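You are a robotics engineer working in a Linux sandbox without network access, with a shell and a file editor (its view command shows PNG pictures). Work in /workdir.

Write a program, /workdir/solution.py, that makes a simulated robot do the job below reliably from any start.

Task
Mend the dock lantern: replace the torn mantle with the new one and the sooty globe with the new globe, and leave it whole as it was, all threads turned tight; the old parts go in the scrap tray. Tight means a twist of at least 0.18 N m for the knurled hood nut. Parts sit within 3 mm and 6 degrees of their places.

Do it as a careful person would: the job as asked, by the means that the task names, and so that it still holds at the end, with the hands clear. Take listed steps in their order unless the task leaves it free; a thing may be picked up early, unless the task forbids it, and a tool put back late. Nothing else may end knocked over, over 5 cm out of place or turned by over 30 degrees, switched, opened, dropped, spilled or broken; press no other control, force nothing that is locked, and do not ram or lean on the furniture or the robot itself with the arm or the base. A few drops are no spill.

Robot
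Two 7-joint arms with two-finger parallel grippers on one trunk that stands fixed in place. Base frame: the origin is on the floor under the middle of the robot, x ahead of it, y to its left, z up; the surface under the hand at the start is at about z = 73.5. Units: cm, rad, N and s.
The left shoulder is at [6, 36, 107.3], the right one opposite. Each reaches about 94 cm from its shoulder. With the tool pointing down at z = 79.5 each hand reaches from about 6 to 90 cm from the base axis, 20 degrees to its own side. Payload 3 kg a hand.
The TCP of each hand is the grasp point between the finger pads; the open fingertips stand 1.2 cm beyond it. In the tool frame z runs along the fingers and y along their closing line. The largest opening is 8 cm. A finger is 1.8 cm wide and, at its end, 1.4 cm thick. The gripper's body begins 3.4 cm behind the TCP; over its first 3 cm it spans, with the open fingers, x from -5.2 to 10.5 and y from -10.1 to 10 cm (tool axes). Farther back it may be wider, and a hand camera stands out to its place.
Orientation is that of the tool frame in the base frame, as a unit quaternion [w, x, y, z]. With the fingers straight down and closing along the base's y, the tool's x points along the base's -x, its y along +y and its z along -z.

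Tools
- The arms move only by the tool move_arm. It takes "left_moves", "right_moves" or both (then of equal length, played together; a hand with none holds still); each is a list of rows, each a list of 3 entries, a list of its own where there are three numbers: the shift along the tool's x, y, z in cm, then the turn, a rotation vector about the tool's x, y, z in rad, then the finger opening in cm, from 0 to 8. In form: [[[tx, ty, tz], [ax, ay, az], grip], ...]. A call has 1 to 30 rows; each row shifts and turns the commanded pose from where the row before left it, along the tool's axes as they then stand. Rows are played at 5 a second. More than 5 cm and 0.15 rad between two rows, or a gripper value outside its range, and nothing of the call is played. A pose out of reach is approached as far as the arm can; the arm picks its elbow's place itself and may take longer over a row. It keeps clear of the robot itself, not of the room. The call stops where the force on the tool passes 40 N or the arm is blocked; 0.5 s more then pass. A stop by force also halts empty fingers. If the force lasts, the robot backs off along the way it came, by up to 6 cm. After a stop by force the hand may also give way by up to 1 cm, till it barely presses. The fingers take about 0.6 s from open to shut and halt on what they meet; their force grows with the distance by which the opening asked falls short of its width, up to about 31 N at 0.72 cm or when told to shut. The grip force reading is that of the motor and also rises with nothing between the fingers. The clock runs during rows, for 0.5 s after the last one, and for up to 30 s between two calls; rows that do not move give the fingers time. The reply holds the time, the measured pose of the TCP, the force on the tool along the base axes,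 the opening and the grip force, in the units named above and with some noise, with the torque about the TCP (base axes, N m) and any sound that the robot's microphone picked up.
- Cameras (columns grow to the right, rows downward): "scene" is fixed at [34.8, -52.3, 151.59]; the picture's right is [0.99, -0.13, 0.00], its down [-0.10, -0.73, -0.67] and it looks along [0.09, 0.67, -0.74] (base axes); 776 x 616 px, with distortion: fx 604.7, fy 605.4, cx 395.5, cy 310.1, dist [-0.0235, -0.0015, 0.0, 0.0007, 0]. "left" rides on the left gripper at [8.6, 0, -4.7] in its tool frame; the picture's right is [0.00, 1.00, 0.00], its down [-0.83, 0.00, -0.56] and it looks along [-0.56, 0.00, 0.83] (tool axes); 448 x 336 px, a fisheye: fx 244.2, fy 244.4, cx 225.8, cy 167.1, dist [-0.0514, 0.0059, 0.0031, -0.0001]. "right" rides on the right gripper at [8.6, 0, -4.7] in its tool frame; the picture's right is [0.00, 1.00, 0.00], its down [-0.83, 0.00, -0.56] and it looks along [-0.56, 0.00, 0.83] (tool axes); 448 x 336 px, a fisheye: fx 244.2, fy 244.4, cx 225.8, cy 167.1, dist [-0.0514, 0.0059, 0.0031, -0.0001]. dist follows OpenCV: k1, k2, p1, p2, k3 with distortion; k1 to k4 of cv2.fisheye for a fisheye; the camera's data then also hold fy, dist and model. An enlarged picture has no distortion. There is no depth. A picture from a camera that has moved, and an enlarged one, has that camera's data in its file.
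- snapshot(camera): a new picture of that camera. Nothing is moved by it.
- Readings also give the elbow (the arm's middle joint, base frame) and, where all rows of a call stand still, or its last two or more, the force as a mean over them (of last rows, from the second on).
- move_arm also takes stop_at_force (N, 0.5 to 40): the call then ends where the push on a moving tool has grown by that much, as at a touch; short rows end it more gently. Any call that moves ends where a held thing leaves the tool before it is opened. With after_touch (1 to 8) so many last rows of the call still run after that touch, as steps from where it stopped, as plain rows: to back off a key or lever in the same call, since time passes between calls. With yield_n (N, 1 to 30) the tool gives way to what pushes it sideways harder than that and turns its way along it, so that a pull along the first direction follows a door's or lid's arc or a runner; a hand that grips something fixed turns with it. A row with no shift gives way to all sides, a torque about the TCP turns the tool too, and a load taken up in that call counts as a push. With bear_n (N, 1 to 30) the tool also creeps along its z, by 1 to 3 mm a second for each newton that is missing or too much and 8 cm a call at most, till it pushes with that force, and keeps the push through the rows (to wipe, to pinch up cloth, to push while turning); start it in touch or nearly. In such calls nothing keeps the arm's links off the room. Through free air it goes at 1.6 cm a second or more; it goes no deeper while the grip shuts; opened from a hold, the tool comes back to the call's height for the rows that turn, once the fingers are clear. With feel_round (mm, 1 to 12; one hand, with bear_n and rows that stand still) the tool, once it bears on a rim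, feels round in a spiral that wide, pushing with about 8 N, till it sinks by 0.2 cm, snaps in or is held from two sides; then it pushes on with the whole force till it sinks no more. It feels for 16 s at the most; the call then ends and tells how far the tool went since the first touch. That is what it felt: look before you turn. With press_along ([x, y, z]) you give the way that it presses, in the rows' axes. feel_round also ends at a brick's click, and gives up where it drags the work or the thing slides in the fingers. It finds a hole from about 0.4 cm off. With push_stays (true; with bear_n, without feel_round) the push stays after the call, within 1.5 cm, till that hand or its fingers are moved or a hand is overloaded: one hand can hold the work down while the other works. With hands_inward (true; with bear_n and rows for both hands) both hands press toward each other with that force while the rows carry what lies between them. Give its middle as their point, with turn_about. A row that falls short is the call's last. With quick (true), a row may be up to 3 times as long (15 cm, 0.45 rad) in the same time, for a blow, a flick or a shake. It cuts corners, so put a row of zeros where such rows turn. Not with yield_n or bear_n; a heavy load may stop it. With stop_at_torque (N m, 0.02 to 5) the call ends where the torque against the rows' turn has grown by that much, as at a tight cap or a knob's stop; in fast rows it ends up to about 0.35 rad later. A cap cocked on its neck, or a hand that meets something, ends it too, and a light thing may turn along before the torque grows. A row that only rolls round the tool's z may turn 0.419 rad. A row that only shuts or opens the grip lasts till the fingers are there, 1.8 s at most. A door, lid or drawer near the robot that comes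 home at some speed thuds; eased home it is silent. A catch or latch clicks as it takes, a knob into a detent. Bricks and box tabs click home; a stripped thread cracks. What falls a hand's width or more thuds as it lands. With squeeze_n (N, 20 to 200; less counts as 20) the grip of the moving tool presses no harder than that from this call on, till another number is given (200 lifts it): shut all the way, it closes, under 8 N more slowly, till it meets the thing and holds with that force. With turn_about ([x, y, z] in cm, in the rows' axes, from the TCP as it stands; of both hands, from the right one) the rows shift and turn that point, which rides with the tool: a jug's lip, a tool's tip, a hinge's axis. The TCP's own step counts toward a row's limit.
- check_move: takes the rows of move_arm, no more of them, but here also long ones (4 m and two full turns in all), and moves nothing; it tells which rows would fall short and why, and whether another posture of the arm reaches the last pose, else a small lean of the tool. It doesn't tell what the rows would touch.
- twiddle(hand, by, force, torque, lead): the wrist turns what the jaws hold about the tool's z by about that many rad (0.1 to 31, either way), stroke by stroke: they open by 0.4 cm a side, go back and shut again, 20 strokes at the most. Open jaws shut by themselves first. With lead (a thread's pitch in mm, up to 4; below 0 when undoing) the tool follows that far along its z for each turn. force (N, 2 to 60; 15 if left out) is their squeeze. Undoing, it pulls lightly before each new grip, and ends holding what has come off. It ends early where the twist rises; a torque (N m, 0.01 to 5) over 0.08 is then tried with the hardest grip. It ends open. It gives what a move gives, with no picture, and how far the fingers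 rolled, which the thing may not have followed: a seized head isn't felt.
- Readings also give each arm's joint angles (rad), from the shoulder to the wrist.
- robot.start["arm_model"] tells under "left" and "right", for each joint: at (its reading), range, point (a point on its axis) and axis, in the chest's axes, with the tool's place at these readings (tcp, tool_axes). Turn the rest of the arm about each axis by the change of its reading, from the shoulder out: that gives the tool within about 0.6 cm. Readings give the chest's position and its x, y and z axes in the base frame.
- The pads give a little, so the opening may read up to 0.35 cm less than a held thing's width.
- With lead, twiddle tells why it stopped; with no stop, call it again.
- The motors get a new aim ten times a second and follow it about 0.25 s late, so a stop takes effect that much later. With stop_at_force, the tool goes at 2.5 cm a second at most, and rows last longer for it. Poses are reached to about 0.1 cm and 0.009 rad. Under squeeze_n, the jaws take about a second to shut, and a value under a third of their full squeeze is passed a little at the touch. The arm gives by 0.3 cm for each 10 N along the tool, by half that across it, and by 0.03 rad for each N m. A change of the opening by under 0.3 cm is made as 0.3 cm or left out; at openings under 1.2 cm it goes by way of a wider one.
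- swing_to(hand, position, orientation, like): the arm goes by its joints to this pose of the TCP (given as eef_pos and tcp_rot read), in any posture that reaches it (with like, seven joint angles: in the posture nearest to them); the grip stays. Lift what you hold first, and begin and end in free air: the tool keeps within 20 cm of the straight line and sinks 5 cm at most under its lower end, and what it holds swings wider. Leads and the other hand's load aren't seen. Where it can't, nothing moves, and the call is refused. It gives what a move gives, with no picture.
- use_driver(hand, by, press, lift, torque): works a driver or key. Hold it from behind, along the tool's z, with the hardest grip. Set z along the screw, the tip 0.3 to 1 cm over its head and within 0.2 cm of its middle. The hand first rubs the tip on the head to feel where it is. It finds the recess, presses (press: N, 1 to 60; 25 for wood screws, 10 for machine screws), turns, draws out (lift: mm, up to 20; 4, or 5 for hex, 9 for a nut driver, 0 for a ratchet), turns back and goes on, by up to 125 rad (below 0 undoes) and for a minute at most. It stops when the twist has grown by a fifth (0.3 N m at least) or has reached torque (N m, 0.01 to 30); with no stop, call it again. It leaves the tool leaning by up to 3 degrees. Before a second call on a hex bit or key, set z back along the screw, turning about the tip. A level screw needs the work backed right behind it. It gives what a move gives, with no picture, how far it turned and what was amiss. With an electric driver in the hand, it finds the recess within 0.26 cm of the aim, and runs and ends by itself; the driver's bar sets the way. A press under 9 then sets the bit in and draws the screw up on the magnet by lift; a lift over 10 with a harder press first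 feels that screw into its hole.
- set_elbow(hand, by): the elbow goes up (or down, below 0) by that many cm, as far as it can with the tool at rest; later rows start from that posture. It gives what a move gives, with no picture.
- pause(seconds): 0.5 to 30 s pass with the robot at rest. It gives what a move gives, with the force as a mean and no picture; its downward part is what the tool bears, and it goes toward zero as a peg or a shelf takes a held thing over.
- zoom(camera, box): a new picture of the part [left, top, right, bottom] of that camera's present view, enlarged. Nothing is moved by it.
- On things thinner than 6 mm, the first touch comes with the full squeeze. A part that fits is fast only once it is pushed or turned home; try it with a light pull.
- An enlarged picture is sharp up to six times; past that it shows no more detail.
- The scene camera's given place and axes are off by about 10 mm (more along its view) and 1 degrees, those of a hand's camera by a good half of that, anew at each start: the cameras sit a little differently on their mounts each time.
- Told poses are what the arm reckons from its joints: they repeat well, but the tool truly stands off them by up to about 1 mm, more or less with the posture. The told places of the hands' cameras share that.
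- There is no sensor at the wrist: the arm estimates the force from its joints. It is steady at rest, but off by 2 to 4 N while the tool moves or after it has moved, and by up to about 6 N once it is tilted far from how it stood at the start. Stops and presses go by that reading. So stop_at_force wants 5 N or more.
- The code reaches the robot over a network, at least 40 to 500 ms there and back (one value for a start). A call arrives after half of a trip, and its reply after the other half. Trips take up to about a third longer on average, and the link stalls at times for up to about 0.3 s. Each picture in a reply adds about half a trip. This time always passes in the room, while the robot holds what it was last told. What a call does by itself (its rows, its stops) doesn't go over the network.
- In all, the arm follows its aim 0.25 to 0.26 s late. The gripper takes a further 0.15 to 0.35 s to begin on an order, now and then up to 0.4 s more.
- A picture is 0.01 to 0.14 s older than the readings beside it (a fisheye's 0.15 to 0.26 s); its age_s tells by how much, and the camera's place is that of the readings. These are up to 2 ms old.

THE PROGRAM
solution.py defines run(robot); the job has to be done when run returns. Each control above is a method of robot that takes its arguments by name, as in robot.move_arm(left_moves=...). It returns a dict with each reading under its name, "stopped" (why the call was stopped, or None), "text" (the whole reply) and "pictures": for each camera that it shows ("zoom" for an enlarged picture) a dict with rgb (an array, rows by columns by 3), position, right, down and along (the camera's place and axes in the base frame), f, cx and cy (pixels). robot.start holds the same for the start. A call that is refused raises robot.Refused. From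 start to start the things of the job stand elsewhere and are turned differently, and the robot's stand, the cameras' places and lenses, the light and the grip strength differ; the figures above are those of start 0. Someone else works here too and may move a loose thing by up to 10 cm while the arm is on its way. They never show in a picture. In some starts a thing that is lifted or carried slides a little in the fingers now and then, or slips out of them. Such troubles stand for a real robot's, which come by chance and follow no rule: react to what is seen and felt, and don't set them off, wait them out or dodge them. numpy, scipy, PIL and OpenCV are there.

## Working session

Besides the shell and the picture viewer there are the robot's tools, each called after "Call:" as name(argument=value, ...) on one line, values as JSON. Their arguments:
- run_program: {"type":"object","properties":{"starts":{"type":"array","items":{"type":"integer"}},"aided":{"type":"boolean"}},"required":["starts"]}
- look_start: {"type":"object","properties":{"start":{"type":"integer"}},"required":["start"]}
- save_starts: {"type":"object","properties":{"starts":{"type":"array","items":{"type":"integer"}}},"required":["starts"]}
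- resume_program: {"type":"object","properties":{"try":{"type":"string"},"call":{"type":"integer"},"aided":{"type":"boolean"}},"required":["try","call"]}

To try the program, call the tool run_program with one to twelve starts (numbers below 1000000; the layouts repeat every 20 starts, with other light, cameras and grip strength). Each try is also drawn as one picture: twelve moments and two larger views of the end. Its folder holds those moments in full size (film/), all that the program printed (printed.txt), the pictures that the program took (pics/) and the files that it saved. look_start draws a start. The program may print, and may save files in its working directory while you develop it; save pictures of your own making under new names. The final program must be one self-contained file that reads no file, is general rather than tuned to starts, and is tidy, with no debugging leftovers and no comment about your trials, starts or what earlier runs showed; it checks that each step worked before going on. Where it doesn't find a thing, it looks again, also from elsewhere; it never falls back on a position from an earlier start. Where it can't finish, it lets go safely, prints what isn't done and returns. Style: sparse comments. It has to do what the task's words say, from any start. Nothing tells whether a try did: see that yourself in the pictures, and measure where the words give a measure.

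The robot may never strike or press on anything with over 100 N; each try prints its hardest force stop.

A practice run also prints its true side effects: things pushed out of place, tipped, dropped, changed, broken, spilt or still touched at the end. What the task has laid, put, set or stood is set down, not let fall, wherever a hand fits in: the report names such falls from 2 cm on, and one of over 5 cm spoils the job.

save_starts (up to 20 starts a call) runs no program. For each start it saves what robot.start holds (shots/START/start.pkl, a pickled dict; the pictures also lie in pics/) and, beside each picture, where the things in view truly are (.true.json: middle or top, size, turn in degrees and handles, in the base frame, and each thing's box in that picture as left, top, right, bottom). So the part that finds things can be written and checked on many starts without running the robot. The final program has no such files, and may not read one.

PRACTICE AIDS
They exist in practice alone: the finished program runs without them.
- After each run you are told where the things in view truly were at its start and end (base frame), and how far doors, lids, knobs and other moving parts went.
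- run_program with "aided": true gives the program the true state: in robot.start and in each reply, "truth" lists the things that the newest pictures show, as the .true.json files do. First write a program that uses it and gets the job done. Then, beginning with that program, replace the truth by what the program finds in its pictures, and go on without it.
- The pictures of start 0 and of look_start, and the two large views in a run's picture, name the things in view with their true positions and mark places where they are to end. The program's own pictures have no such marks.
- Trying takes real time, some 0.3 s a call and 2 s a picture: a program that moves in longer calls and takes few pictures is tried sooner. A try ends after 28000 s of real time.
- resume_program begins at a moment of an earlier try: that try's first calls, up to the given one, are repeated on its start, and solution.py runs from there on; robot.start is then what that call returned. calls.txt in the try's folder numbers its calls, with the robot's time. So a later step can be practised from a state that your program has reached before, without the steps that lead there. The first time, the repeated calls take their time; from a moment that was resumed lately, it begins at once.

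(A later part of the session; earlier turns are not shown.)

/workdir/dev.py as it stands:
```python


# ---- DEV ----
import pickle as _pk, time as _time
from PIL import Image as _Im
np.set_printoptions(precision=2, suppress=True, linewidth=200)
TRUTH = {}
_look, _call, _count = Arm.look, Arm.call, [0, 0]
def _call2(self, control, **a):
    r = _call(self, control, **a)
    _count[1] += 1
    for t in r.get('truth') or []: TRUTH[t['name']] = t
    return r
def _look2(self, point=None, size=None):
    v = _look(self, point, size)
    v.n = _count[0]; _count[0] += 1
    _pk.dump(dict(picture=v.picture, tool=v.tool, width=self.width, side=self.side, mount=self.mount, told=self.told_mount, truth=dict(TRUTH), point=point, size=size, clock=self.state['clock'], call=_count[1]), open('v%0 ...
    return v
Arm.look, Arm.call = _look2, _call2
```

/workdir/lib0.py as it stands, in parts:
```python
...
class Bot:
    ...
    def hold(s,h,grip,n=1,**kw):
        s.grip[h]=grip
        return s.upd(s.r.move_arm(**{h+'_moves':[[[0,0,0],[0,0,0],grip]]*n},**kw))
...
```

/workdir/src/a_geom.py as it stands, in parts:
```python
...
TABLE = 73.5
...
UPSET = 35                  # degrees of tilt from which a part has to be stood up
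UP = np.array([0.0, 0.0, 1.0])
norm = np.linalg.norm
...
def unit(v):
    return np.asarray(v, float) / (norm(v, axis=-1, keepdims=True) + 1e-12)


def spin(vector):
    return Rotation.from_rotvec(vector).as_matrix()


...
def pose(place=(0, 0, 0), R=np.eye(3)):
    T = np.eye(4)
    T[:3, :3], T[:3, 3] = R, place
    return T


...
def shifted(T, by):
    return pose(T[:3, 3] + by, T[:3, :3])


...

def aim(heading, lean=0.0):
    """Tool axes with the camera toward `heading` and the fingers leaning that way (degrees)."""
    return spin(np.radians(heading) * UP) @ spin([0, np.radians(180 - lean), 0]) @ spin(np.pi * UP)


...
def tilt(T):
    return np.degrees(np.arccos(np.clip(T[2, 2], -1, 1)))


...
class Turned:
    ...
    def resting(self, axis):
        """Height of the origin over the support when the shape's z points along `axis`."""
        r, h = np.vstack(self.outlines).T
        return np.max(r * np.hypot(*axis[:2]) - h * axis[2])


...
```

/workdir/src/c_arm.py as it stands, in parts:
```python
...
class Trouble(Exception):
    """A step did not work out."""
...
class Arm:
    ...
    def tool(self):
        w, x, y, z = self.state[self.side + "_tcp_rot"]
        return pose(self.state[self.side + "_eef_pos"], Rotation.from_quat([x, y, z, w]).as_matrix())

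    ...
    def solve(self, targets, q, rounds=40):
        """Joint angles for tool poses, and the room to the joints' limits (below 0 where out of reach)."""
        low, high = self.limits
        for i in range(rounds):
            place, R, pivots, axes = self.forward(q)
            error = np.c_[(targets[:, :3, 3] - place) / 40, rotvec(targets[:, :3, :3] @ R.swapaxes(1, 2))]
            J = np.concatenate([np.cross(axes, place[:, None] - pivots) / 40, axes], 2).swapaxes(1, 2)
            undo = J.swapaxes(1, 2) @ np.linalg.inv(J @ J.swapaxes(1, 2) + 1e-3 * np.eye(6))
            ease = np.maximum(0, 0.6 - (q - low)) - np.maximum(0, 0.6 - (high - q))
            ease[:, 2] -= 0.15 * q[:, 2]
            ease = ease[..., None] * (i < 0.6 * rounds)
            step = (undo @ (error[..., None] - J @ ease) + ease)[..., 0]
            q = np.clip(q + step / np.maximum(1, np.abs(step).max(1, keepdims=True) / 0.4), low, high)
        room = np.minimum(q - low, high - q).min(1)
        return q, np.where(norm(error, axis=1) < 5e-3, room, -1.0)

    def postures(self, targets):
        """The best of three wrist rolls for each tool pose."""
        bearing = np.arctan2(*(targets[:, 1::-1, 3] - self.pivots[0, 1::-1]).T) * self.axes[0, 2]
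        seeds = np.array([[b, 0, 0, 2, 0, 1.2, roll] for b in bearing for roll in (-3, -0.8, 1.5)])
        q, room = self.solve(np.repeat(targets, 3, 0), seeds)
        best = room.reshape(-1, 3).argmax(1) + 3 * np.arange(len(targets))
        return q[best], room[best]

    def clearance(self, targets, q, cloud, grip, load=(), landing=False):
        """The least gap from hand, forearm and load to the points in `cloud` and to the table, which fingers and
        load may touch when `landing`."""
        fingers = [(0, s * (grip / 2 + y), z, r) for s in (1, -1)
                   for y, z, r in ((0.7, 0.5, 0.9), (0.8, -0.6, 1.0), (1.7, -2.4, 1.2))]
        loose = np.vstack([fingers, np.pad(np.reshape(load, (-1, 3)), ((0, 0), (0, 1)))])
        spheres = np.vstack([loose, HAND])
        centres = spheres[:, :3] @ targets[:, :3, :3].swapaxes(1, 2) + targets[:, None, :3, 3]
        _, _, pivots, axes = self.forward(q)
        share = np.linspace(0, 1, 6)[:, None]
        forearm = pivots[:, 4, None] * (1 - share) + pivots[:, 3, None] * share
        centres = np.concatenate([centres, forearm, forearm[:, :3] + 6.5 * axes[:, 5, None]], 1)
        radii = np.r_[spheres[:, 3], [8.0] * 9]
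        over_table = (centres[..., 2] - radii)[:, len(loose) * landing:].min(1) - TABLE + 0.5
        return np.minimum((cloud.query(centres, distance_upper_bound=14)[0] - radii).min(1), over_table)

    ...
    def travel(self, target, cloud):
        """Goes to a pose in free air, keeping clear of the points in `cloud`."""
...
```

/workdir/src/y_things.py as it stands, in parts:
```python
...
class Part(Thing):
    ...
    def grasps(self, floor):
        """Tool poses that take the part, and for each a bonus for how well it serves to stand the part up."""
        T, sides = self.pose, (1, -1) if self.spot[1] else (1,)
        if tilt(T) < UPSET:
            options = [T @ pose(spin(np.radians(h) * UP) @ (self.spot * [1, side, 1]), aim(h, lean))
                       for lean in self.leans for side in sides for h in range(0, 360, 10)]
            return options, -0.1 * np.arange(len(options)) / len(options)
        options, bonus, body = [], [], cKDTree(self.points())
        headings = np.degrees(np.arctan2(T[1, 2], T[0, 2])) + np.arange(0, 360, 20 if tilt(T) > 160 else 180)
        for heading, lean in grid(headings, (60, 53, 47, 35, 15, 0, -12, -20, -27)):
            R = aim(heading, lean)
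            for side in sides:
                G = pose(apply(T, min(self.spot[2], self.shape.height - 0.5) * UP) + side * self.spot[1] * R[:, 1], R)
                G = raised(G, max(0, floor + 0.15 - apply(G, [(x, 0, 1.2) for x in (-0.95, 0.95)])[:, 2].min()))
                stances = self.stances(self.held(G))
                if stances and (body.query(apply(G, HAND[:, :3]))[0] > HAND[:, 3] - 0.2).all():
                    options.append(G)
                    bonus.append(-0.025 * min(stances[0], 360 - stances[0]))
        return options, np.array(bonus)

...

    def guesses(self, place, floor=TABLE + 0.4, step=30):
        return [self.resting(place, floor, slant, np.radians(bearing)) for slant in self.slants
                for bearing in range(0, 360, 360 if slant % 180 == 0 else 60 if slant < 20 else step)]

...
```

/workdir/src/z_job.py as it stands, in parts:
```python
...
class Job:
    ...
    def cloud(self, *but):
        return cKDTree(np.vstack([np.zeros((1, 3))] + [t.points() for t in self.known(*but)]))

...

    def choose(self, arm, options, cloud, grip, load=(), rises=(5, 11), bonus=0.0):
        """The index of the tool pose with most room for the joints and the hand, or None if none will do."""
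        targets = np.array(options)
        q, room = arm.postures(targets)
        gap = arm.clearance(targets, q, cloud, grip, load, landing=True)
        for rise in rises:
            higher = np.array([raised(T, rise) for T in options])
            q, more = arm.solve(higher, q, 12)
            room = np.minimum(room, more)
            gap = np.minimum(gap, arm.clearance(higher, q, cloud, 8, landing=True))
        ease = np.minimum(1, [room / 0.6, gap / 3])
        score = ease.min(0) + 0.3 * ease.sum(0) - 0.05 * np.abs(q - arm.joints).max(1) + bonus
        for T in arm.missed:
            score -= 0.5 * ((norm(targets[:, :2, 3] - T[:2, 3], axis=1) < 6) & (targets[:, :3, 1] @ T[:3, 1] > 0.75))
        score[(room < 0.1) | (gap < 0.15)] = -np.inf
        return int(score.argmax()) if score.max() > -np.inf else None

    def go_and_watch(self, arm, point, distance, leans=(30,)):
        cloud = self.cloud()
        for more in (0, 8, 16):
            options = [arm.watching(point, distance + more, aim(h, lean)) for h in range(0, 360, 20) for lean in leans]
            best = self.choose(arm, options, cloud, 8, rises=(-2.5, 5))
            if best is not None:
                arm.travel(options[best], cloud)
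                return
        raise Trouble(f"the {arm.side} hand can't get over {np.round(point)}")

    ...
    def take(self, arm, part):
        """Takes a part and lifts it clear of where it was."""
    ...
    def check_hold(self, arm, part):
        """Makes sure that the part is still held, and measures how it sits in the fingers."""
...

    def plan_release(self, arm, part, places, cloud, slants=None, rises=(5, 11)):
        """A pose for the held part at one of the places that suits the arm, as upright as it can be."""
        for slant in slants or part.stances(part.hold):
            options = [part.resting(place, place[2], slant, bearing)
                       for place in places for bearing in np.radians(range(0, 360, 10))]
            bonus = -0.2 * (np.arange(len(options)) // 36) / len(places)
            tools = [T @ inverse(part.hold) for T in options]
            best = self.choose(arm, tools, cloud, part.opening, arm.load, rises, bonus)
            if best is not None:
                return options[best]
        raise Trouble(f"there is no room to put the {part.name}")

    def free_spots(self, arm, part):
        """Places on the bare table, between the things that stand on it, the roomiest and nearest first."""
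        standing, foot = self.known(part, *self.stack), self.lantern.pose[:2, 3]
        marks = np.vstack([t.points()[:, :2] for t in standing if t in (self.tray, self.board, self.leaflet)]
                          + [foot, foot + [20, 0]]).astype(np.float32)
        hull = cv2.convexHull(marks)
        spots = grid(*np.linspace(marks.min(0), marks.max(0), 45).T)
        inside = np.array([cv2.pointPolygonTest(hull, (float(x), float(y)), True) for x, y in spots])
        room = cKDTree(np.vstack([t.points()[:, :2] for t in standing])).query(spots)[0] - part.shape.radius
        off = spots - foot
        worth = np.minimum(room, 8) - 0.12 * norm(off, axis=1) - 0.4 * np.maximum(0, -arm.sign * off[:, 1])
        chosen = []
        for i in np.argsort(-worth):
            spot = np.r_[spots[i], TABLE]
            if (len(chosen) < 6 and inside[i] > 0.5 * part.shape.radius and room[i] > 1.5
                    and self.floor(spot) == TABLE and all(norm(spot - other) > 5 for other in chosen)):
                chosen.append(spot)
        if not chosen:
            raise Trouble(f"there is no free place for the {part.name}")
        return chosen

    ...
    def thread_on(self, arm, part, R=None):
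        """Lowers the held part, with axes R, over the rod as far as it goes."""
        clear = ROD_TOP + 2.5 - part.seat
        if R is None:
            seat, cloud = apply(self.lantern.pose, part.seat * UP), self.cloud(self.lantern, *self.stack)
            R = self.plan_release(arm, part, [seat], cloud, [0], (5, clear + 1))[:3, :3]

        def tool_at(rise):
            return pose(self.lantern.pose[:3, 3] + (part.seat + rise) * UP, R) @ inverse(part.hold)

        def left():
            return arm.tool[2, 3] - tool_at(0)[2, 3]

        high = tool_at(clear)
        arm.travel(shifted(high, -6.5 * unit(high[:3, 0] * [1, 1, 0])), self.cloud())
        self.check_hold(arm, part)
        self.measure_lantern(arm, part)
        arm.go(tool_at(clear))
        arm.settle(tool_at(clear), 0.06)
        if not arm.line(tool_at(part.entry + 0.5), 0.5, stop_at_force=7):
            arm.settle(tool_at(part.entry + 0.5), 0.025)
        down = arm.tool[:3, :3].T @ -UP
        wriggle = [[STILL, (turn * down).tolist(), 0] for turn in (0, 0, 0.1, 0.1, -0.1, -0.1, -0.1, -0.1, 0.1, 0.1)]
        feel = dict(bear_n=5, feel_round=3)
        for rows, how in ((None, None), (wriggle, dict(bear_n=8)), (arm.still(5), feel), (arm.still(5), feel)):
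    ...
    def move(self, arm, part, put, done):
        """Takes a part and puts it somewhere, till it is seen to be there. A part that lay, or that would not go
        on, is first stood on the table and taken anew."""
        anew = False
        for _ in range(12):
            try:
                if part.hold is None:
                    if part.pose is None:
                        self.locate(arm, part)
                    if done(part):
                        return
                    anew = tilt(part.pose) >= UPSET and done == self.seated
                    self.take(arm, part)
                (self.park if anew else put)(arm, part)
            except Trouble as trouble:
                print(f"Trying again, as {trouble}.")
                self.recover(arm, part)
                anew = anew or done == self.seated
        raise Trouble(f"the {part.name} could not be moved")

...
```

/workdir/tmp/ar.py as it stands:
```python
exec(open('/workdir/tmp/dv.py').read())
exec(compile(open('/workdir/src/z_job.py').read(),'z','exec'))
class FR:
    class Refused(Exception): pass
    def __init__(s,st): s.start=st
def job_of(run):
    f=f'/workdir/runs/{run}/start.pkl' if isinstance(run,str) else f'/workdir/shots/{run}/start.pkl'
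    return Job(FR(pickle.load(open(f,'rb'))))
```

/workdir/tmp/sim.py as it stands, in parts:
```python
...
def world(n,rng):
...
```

```bash
cd /workdir && cat > tmp/ed.py <<'E'
def sub(f,a,b,n=1):
    s=open(f).read(); assert s.count(a)>=1,(f,a); assert n==0 or s.count(a)==n,(f,a,s.count(a)); open(f,'w').write(s.replace(a,b))
def cut(f,a,b,new):
    s=open(f).read(); i=s.index(a); j=s.index(b,i); open(f,'w').write(s[:i]+new+s[j:])
A,B,C,Y,Z=['/workdir/src/'+x+'.py' for x in('a_geom','b_see','c_arm','y_things','z_job')]
E
python - <<'E'
exec(open('tmp/ed.py').read())
sub(C,"ease = np.maximum(0, 0.6 - (q - low)) - np.maximum(0, 0.6 - (high - q))","ease = np.maximum(0, 0.3 - (q - low)) - np.maximum(0, 0.3 - (high - q))")
sub(C,"forearm[:, :3] + 6.5 * axes","forearm[:, :3] + 6 * axes")
sub(C,"[8.0] * 9","[7.3] * 9")
cut(Z,"    def choose(self","        ease = np",'''    def choose(self, arm, options, cloud, grip, load=(), ways=((0, 5), (0, 11)), bonus=0.0):
        """The index of the tool pose with most room for the joints and the hand, or None if none will do.
        The hand also has to fit at each of the `ways` from there."""
        targets = np.array(options)
        q, room = arm.postures(targets)
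        gap = arm.clearance(targets, q, cloud, grip, load, landing=True)
        for way in ways:
            others = np.array([backed(T, *way) for T in options])
            q, more = arm.solve(others, q, 12)
            room = np.minimum(room, more)
            gap = np.minimum(gap, arm.clearance(others, q, cloud, 8, landing=True))
''')
sub(Z,"- 0.05 * np.abs(q - arm.joints).max(1) + bonus","- 0.05 * np.abs(q - arm.joints).max(1) - 0.2 * abs(q[:, 2]) + bonus")
sub(A,"def aim(heading",'''def backed(tool, back, up):
    """A tool pose moved level, away from its camera's side, and up."""
    return shifted(tool, up * UP - back * unit(tool[:3, 0] * [1, 1, 0]))


def aim(heading''')
sub(Z,"rises=(-2.5, 5))","ways=((0, -2.5), (0, 5)))")
sub(Z,"slants=None, rises=(5, 11)):","slants=None, **ways):")
sub(Z,"arm.load, rises, bonus)","arm.load, bonus=bonus, **ways)")
sub(Z,"cloud, [0], (5, clear + 1))","cloud, [0], ways=((0, 5), (0, clear + 1), (6.5, clear)))")
sub(Z,'''        high = tool_at(clear)
        arm.travel(shifted(high, -6.5 * unit(high[:3, 0] * [1, 1, 0])), self.cloud())
        self.check_hold(arm, part)
''','''        arm.travel(backed(tool_at(clear), 6.5, 0), self.cloud())
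        self.check_hold(arm, part)
        if not part.held_well():
            raise Trouble(f"the {part.name} has swung in the fingers")
''')
sub(Z,'''            R = self.plan_release(arm, part, [seat], cloud, [0], ways=((0, 5), (0, clear + 1), (6.5, clear)))[:3, :3]''','''            ways = ((0, 5), (0, clear + 1), (6.5, clear))
            R = self.plan_release(arm, part, [seat], cloud, [0], ways=ways)[:3, :3]''')
sub(Z,"len(chosen) < 6 and","len(chosen) < 14 and")
sub(Z,"norm(spot - other) > 5 for","norm(spot - other) > 4.5 for")
sub(Z,"for bearing in np.radians(range(0, 360, 10))]\n            bonus = -0.2 * (np.arange(len(options)) // 36) / len(places)","for bearing in bearings]\n            bonus = -0.3 * (np.arange(len(options)) // len(bearings)) / len(places)")
sub(Z,"        for slant in slants or part.stances","        bearings = np.radians(range(0, 360, 10 if len(places) < 3 else 20))\n        for slant in slants or part.stances")
sub(Z,'''                    anew = tilt(part.pose) >= UPSET and done == self.seated
                    self.take(arm, part)
''','''                    self.take(arm, part)
                    anew = done == self.seated and not (tilt(part.pose) < UPSET and part.held_well())
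''')
sub(Y,'''            options = [T @ pose(spin(np.radians(h) * UP) @ (self.spot * [1, side, 1]), aim(h, lean))
                       for lean in self.leans for side in sides for h in range(0, 360, 10)]
            return options, -0.1 * np.arange(len(options)) / len(options)
''','''            kinds = [(lean, -0.05 * i) for i, lean in enumerate(self.leans)]
            if T[2, 3] < floor + 4:
                kinds += [(lean, -1.5) for lean in (0, 22, 44) if abs(lean - self.leans[0]) > 10]
            options = [T @ pose(spin(np.radians(h) * UP) @ (self.spot * [1, side, 1]), aim(h, lean))
                       for lean, _ in kinds for side in sides for h in range(0, 360, 10)]
            return options, np.repeat([bonus for _, bonus in kinds], len(options) // len(kinds))
''')
sub(Y,"    def guesses(self, place, floor=TABLE + 0.4",'''    def held_well(self):
        """Whether the hand leans to the part as it has to for putting it on the rod."""
        lean = np.degrees(np.arctan2(self.hold[0, 2], -self.hold[2, 2]))
        return min(self.leans) - 5 < lean < max(self.leans) + 5

    def guesses(self, place, floor=TABLE + 0.4''')
E
OMP_NUM_THREADS=1 OPENBLAS_NUM_THREADS=1 timeout 570 python tmp/sim.py 0 1 | cut -c1-420
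```

```text
0/0 9s: OK
1/0 9s: OK
2/0 8s: OK
3/0 8s: OK
4/0 8s: OK
5/0 8s: OK
6/0 9s: OK
7/0 8s: OK
8/0 10s: OK
9/0 8s: OK
10/0 9s: OK
11/0 7s: OK
12/0 9s: OK
13/0 7s: OK
14/0 7s: OK
15/0 9s: set new mantle at 4 | OK
16/0 7s: OK
17/0 8s: OK
18/0 9s: OK
19/0 7s: OK
0/1 9s: DROP sooty globe 90 at [50.13  8.64] | DROP new mantle 0 at [60.96 41.3 ] | OK
1/1 17s: DROP torn mantle 0 at [ 53.79 -10.78] | DROP hood nut 90 at [ 81.78 -14.84] | set hood nut at 90 | set hood nut at 14 | !! Stopped, as the hood nut could not be moved. Not done: screwing the nu
2/1 11s: DROP torn mantle 99 at [37.55 15.56] | set torn mantle at 103 | DROP hood nut 180 at [70.31 -7.72] | set hood nut at 180 | set hood nut at 104 | set hood nut at 90 | set hood nut at 14 | OK
3/1 14s: DROP torn mantle 0 at [47.88  1.39] | DROP hood nut 90 at [67.77 -4.37] | set hood nut at 90 | set hood nut at 14 | !! Stopped, as the hood nut could not be moved. Not done: screwing the nu
4/1 5s: DROP torn mantle 99 at [58.32  8.07] | !! there is no room to take the torn mantle. | SHORT 1.2 torn mantle q [ 0.55  0.98  0.3   0.19 -0.02  2.12  1.09] | !! there is no room to take the torn mantle. | SHORT 0.6 torn mantle q [ 0.54  0.92  0.32  0.27 -0.03  2.1   1.1 ] | !! there is no room to take the torn mantle. | SHORT 0.7 torn mantle q [ 0.49  0.8   0.35  0.45 -0.02  2.04  1.11] | !! there is no room to
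5/1 16s: DROP sooty globe 90 at [31.22 19.8 ] | DROP hood nut 90 at [55.99 -6.61] | set hood nut at 90 | !! Stopped, as the hood nut could not be moved. Not done: screwing the nu
6/1 10s: DROP sooty globe 0 at [41.75 -6.08] | DROP torn mantle 0 at [39.99 10.23] | OK
7/1 15s: DROP burner head 0 at [ 46.42 -12.19] | DROP hood nut 180 at [ 54.1  -12.04] | set hood nut at 180 | set hood nut at 104 | set hood nut at 90 | !! Stopped, as the hood nut could not be moved. Not done: screwing the nu
8/1 10s: DROP sooty globe 90 at [67.67 15.42] | DROP torn mantle 0 at [67.91 12.85] | !! there is no room to take the torn mantle. | SHORT 0.5 torn mantle q [ 1.1   1.05 -0.41  0.41 -0.52  1.71 -1.63] | !! there is no room to take the torn mantle. | SHORT 1.4 torn mantle q [ 1.1   1.18 -0.85  0.19 -0.08  1.8  -1.74] | !! there is no room to take the torn mantle. | SHORT 0.8 torn mantle q [ 1.26  1.05 -1.    0.48 -0.0
9/1 8s: DROP new globe 0 at [41.75 45.32] | DROP hood nut 0 at [ 48.47 -18.02] | OK
10/1 15s: DROP torn mantle 0 at [ 36.9  -13.94] | DROP hood nut 90 at [ 62.31 -25.26] | set hood nut at 90 | !! Stopped, as the hood nut could not be moved. Not done: screwing the nu
11/1 7s: DROP burner head 90 at [50.77 -5.01] | !! there is no room to take the burner head. | !! Stopped, as the burner head could not be moved. Not done: putting the 
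12/1 9s: DROP hood nut 0 at [ 80.31 -16.89] | OK
13/1 14s: DROP torn mantle 0 at [ 35.27 -15.66] | SHORT 19.6 torn mantle q [-1.77 -0.88  1.56  1.51 -2.77 -0.58  1.26] | SHORT 0.4 torn mantle q [-1.77 -0.94  1.49  1.53 -2.61 -0.58  1.14] | SHORT 33.7 torn mantle q [-2.45 -0.52  2.1   0.72 -2.64 -0.58  1.12] | swing torn mantle | DROP hood nut 180 at [ 72.07 -33.97] | set hood nut at 180 | set hood nut at 104 | set hood nut at 90 | !! Stopped, as the hood nut could 
14/1 4s: DROP sooty globe 90 at [30.39  8.82] | !! there is no room to take the sooty globe. | !! Stopped, as the sooty globe could not be moved. Not done: scrapping th
15/1 8s: DROP new mantle 0 at [46.81 24.03] | DROP burner head 0 at [51.76 -8.89] | OK
16/1 9s: DROP torn mantle 0 at [55.52 -3.53] | DROP burner head 90 at [54.92  4.4 ] | set burner head at 90 | set burner head at 81 | set burner head at 9 | OK
17/1 10s: DROP torn mantle 0 at [38.68 10.73] | DROP burner head 58 at [ 71.42 -18.94] | set burner head at 58 | set burner head at 9 | OK
18/1 11s: DROP new mantle 0 at [58.2  52.61] | DROP new globe 90 at [80.66 50.28] | OK
19/1 7s: DROP hood nut 0 at [ 78.42 -28.27] | OK
```

```bash
cd /workdir && cat > tmp/s2.py <<'E'
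import builtins
exec(open('/workdir/tmp/sim.py').read().split("if __name__")[0])
pp=builtins.print
j=world(5,np.random.default_rng(0)); arm=j.right
for part,sl in ((j.nut,90),(j.nut,180),(j.head,90),(j.head,58),(j.head,180),(j.old_mantle,99),(j.old_globe,90)):
  for b in ((0,1.6,3.14,4.7) if part is j.nut and sl==90 else (0,)):
    j.stack=[]; part.pose=part.resting(np.array([58,-6,TABLE]),TABLE,sl,b)
    o,bo=part.grasps(TABLE); T=np.array(o); q,room=arm.postures(T); gap=arm.clearance(T,q,j.cloud(part),part.opening+.4,landing=True)
    L=[(round(np.degrees(np.arctan2(t[2,0],-t[2,2]))),round(np.degrees(np.arctan2(t[1,0],t[0,0]))),round(-x/.025),round(r,1),round(g,1)) for t,x,r,g in zip(T,bo,room,gap)]
    pp(part.name,sl,b,' '.join('[%d h%d>%d r%.1f g%.1f]'%l for l in (L if sl!=180 else [l for l in L if l[1]==0])))
    part.pose=None
E
python tmp/s2.py
```

```text
hood nut 90 0 [60 h0>98 r0.5 g-0.7] [60 h-180>0 r-1.0 g-3.0] [53 h0>90 r0.6 g-0.3] [53 h-180>8 r0.4 g-3.2] [47 h0>90 r0.7 g0.1] [47 h-180>14 r0.6 g-2.4] [35 h0>90 r0.8 g0.6] [35 h-180>20 r0.8 g1.9] [15 h0>90 r0.8 g1.4] [15 h-180>90 r1.0 g2.2] [0 h0>90 r1.0 g1.9] [0 h180>90 r1.0 g1.9] [-12 h0>20 r0.9 g1.9] [-12 h-180>90 r0.8 g1.5] [-20 h0>14 r0.9 g1.1] [-20 h-180>90 r0.7 g1.2] [-27 h0>8 r0.8 g0.6] [-27 h-180>90 r0.5 g0.9]
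hood nut 90 1.6 [60 h92>98 r1.0 g-0.8] [60 h-88>0 r0.6 g-4.2] [53 h92>90 r1.0 g-0.3] [53 h-88>8 r0.7 g-3.7] [47 h92>90 r1.0 g0.1] [47 h-88>14 r0.8 g-2.5] [35 h92>90 r1.0 g0.7] [35 h-88>20 r0.9 g0.4] [15 h92>90 r0.6 g1.5] [15 h-88>90 r1.0 g2.1] [0 h92>90 r0.3 g2.1] [0 h-88>90 r1.0 g2.1] [-12 h92>20 r0.2 g1.3] [-12 h-88>90 r1.0 g1.5] [-20 h92>14 r0.2 g-0.8] [-20 h-88>90 r1.0 g0.3] [-27 h92>8 r0.1 g-2.6] [-27 h-88>90 r1.0 g-0.3]
hood nut 90 3.14 [60 h180>98 r0.2 g-3.1] [60 h0>0 r0.5 g-0.7] [53 h180>90 r0.5 g-3.1] [53 h0>8 r0.6 g-0.7] [47 h180>90 r0.6 g-1.8] [47 h0>14 r0.7 g-0.6] [35 h180>90 r0.8 g1.0] [35 h0>20 r0.8 g-0.2] [15 h180>90 r1.0 g1.2] [15 h0>90 r0.7 g0.5] [0 h180>90 r1.0 g1.0] [0 h0>90 r1.0 g1.0] [-12 h180>20 r0.8 g0.6] [-12 h0>90 r0.9 g1.2] [-20 h180>14 r0.7 g0.3] [-20 h0>90 r0.9 g1.2] [-27 h180>8 r0.4 g0.1] [-27 h0>90 r0.9 g1.1]
hood nut 90 4.7 [60 h-91>98 r0.6 g-3.5] [60 h89>0 r1.0 g-0.9] [53 h-91>90 r0.7 g-2.8] [53 h89>8 r1.0 g-0.6] [47 h-91>90 r0.8 g-1.6] [47 h89>14 r1.0 g-0.5] [35 h-91>90 r0.9 g1.0] [35 h89>20 r1.0 g0.0] [15 h-91>90 r1.0 g1.2] [15 h89>90 r0.6 g0.8] [0 h-91>90 r1.0 g1.2] [0 h89>90 r0.2 g1.2] [-12 h-91>20 r0.9 g0.9] [-12 h89>90 r0.2 g1.2] [-20 h-91>14 r1.0 g-0.1] [-20 h89>90 r0.2 g-0.2] [-27 h-91>8 r1.0 g-1.0] [-27 h89>90 r0.1 g-1.9]
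hood nut 180 0 [60 h0>98 r0.5 g-0.7] [53 h0>104 r0.6 g-0.4] [47 h0>104 r0.7 g-0.3] [35 h0>180 r0.8 g0.2] [15 h0>180 r0.8 g0.9] [0 h0>180 r1.0 g1.4] [-12 h0>180 r0.9 g1.7] [-20 h0>104 r0.9 g1.4] [-27 h0>98 r0.9 g0.8]
burner head 90 0 [60 h0>99 r0.5 g-0.7] [60 h-180>0 r-1.0 g-3.0] [53 h0>90 r0.6 g-0.3] [53 h-180>9 r0.4 g-3.2] [47 h0>81 r0.7 g0.2] [47 h-180>9 r0.6 g-2.4] [35 h0>67 r0.8 g0.7] [35 h-180>23 r0.8 g1.9] [15 h0>58 r0.8 g1.5] [15 h-180>58 r1.0 g2.3] [0 h0>58 r1.0 g2.1] [0 h180>58 r1.0 g2.1] [-12 h0>23 r0.9 g1.9] [-12 h-180>67 r0.8 g1.6] [-20 h0>16 r0.9 g1.1] [-20 h-180>81 r0.7 g1.3] [-27 h0>9 r0.8 g0.6] [-27 h-180>90 r0.5 g1.0]
burner head 58 0 [60 h0>67 r0.5 g-0.5] [60 h-180>0 r-1.0 g-3.0] [53 h0>58 r0.6 g-0.1] [53 h-180>0 r0.4 g-3.2] [47 h0>58 r0.7 g0.2] [47 h-180>0 r0.6 g-2.3] [35 h0>58 r0.8 g0.7] [35 h-180>0 r0.8 g2.0] [15 h0>16 r0.8 g1.5] [15 h-180>9 r1.0 g2.2] [0 h0>9 r1.0 g2.1] [0 h180>23 r1.0 g2.1] [-12 h0>0 r0.9 g2.1] [-12 h-180>58 r0.8 g1.6] [-20 h0>0 r0.9 g1.2] [-20 h-180>58 r0.7 g1.3] [-27 h0>0 r0.9 g0.7] [-27 h-180>58 r0.5 g1.0]
burner head 180 0 [60 h0>90 r0.5 g-0.7] [53 h0>99 r0.6 g-0.5] [47 h0>99 r0.7 g-0.3] [35 h0>113 r0.8 g0.2] [15 h0>180 r0.8 g1.0] [0 h0>180 r1.0 g1.5] [-12 h0>113 r0.9 g1.8] [-20 h0>106 r0.9 g1.4] [-27 h0>99 r0.9 g0.8]
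torn mantle 99 0 [60 h-180>0 r-1.0 g-2.6] [53 h-180>0 r-1.0 g-2.8] [47 h0>99 r0.7 g0.1] [47 h-180>4 r0.5 g-3.0] [35 h0>99 r0.8 g1.0] [35 h-180>99 r0.7 g0.5] [15 h0>99 r0.8 g2.3] [15 h-180>99 r0.9 g4.0] [0 h0>99 r1.0 g2.3] [0 h180>99 r1.0 g3.3] [-12 h0>0 r0.9 g1.0] [-12 h-180>99 r0.8 g2.6] [-20 h0>0 r0.9 g0.6] [-20 h-180>99 r0.7 g1.8] [-27 h0>0 r0.8 g0.6] [-27 h-180>99 r0.5 g1.6]
sooty globe 90 0 [60 h-180>0 r-1.0 g-5.2] [60 h-180>0 r-1.0 g-1.5] [53 h-180>0 r-1.0 g-5.1] [53 h-180>0 r0.3 g0.1] [47 h-180>0 r-1.0 g-5.5] [47 h-180>0 r0.6 g1.0] [35 h-180>0 r0.6 g-0.3] [35 h-180>0 r0.8 g3.3] [-27 h0>0 r0.8 g4.1] [-27 h0>0 r0.8 g-1.5]
```

```bash
cd /workdir && ls -la . src tmp | head -120 && wc -l src/* && cat build.sh
```

```text
.:
total 144
drwxr-xr-x  9 agent agent  4096 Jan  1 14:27 .
drwxr-xr-x 22 root  root   4096 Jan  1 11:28 ..
drwxr-xr-x  2 agent agent  4096 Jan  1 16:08 __pycache__
-rwxr-xr-x  1 agent agent   236 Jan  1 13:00 build.sh
-rw-r--r--  1 agent agent   762 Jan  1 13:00 dev.py
-rw-r--r--  1 agent agent  4234 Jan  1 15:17 dev2.py
-rw-r--r--  1 agent agent  1420 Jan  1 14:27 exp.py
-rw-r--r--  1 agent agent  2046 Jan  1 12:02 kin.py
-rw-r--r--  1 agent agent  3437 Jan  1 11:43 lib0.py
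-rw-r--r--  1 agent agent  1922 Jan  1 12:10 lib1.py
-rw-r--r--  1 agent agent  1602 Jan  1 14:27 mkresume.py
drwxr-xr-x  2 agent agent  4096 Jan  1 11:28 pics
drwxr-xr-x 29 agent agent  4096 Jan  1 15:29 runs
drwxr-xr-x 22 agent agent  4096 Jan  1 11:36 shots
-rw-r--r--  1 agent agent 72799 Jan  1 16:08 solution.py
drwxr-xr-x  2 agent agent  4096 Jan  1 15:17 src
drwxr-xr-x  3 agent agent  4096 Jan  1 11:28 start0
drwxr-xr-x  2 agent agent  4096 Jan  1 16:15 tmp

src:
total 88
drwxr-xr-x 2 agent agent  4096 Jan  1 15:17 .
drwxr-xr-x 9 agent agent  4096 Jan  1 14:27 ..
-rw-r--r-- 1 agent agent  8526 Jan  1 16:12 a_geom.py
-rw-r--r-- 1 agent agent 10940 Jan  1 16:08 b_see.py
-rw-r--r-- 1 agent agent 12329 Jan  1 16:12 c_arm.py
-rw-r--r-- 1 agent agent  6869 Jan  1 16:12 y_things.py
-rw-r--r-- 1 agent agent 30101 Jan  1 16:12 z_job.py

tmp:
total 20604
drwxr-xr-x 2 agent agent    4096 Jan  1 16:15 .
drwxr-xr-x 9 agent agent    4096 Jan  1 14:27 ..
-rw-r--r-- 1 agent agent     946 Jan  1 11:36 a.py
-rw-r--r-- 1 agent agent     347 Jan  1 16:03 ar.py
-rw-r--r-- 1 agent agent    1156 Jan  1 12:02 b.py
-rw-r--r-- 1 agent agent     613 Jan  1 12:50 c.py
-rw-r--r-- 1 agent agent   11593 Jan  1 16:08 c_arm_v2.py
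-rw-r--r-- 1 agent agent    1835 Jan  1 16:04 cal2.py
-rw-r--r-- 1 agent agent    1762 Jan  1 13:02 dv.py
-rw-r--r-- 1 agent agent     348 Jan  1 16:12 ed.py
-rw-r--r-- 1 agent agent    1200 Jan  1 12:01 grid.py
-rw-r--r-- 1 agent agent     469 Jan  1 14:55 h1.py
-rw-r--r-- 1 agent agent    1149 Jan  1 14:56 h2.py
-rw-r--r-- 1 agent agent     995 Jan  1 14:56 h3.py
-rw-r--r-- 1 agent agent    1058 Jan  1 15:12 h4.py
-rw-r--r-- 1 agent agent     890 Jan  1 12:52 lay.py
-rw-r--r-- 1 agent agent 1434022 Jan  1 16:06 m.png
-rw-r--r-- 1 agent agent 3296545 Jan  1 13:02 m2.png
-rw-r--r-- 1 agent agent 1582350 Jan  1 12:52 m3.png
-rw-r--r-- 1 agent agent     548 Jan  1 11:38 mont.py
-rw-r--r-- 1 agent agent    1532 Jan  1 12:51 prof.py
-rw-r--r-- 1 agent agent    1333 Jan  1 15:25 r1.py
-rw-r--r-- 1 agent agent     758 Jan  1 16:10 s1.py
-rw-r--r-- 1 agent agent     846 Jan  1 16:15 s2.py
-rw-r--r-- 1 agent agent 4374116 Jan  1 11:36 scenes0.png
-rw-r--r-- 1 agent agent 4374363 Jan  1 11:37 scenes12.png
-rw-r--r-- 1 agent agent 1388070 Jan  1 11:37 scenes18.png
-rw-r--r-- 1 agent agent 4417058 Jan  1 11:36 scenes6.png
-rw-r--r-- 1 agent agent    6399 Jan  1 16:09 sim.py
-rw-r--r-- 1 agent agent     924 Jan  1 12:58 t1.py
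-rw-r--r-- 1 agent agent     923 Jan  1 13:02 t2.py
-rw-r--r-- 1 agent agent    1392 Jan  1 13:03 t3.py
-rw-r--r-- 1 agent agent    1758 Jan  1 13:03 t4.py
-rw-r--r-- 1 agent agent     953 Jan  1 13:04 t5.py
-rw-r--r-- 1 agent agent   30439 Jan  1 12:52 truth.pkl
-rw-r--r-- 1 agent agent   31666 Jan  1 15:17 z_job_v1.py
-rw-r--r-- 1 agent agent   31200 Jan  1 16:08 z_job_v2.py
  194 src/a_geom.py
  213 src/b_see.py
  242 src/c_arm.py
  129 src/y_things.py
  601 src/z_job.py
 1379 total
#!/bin/bash
cd /workdir
case $1 in
 exp) cat src/[a-y]_*.py dev.py exp.py > solution.py;;
 dev) cat src/*.py dev.py dev2.py > solution.py;;
 final) cat src/*.py > solution.py;;
esac
python -m py_compile solution.py && wc -l solution.py
```

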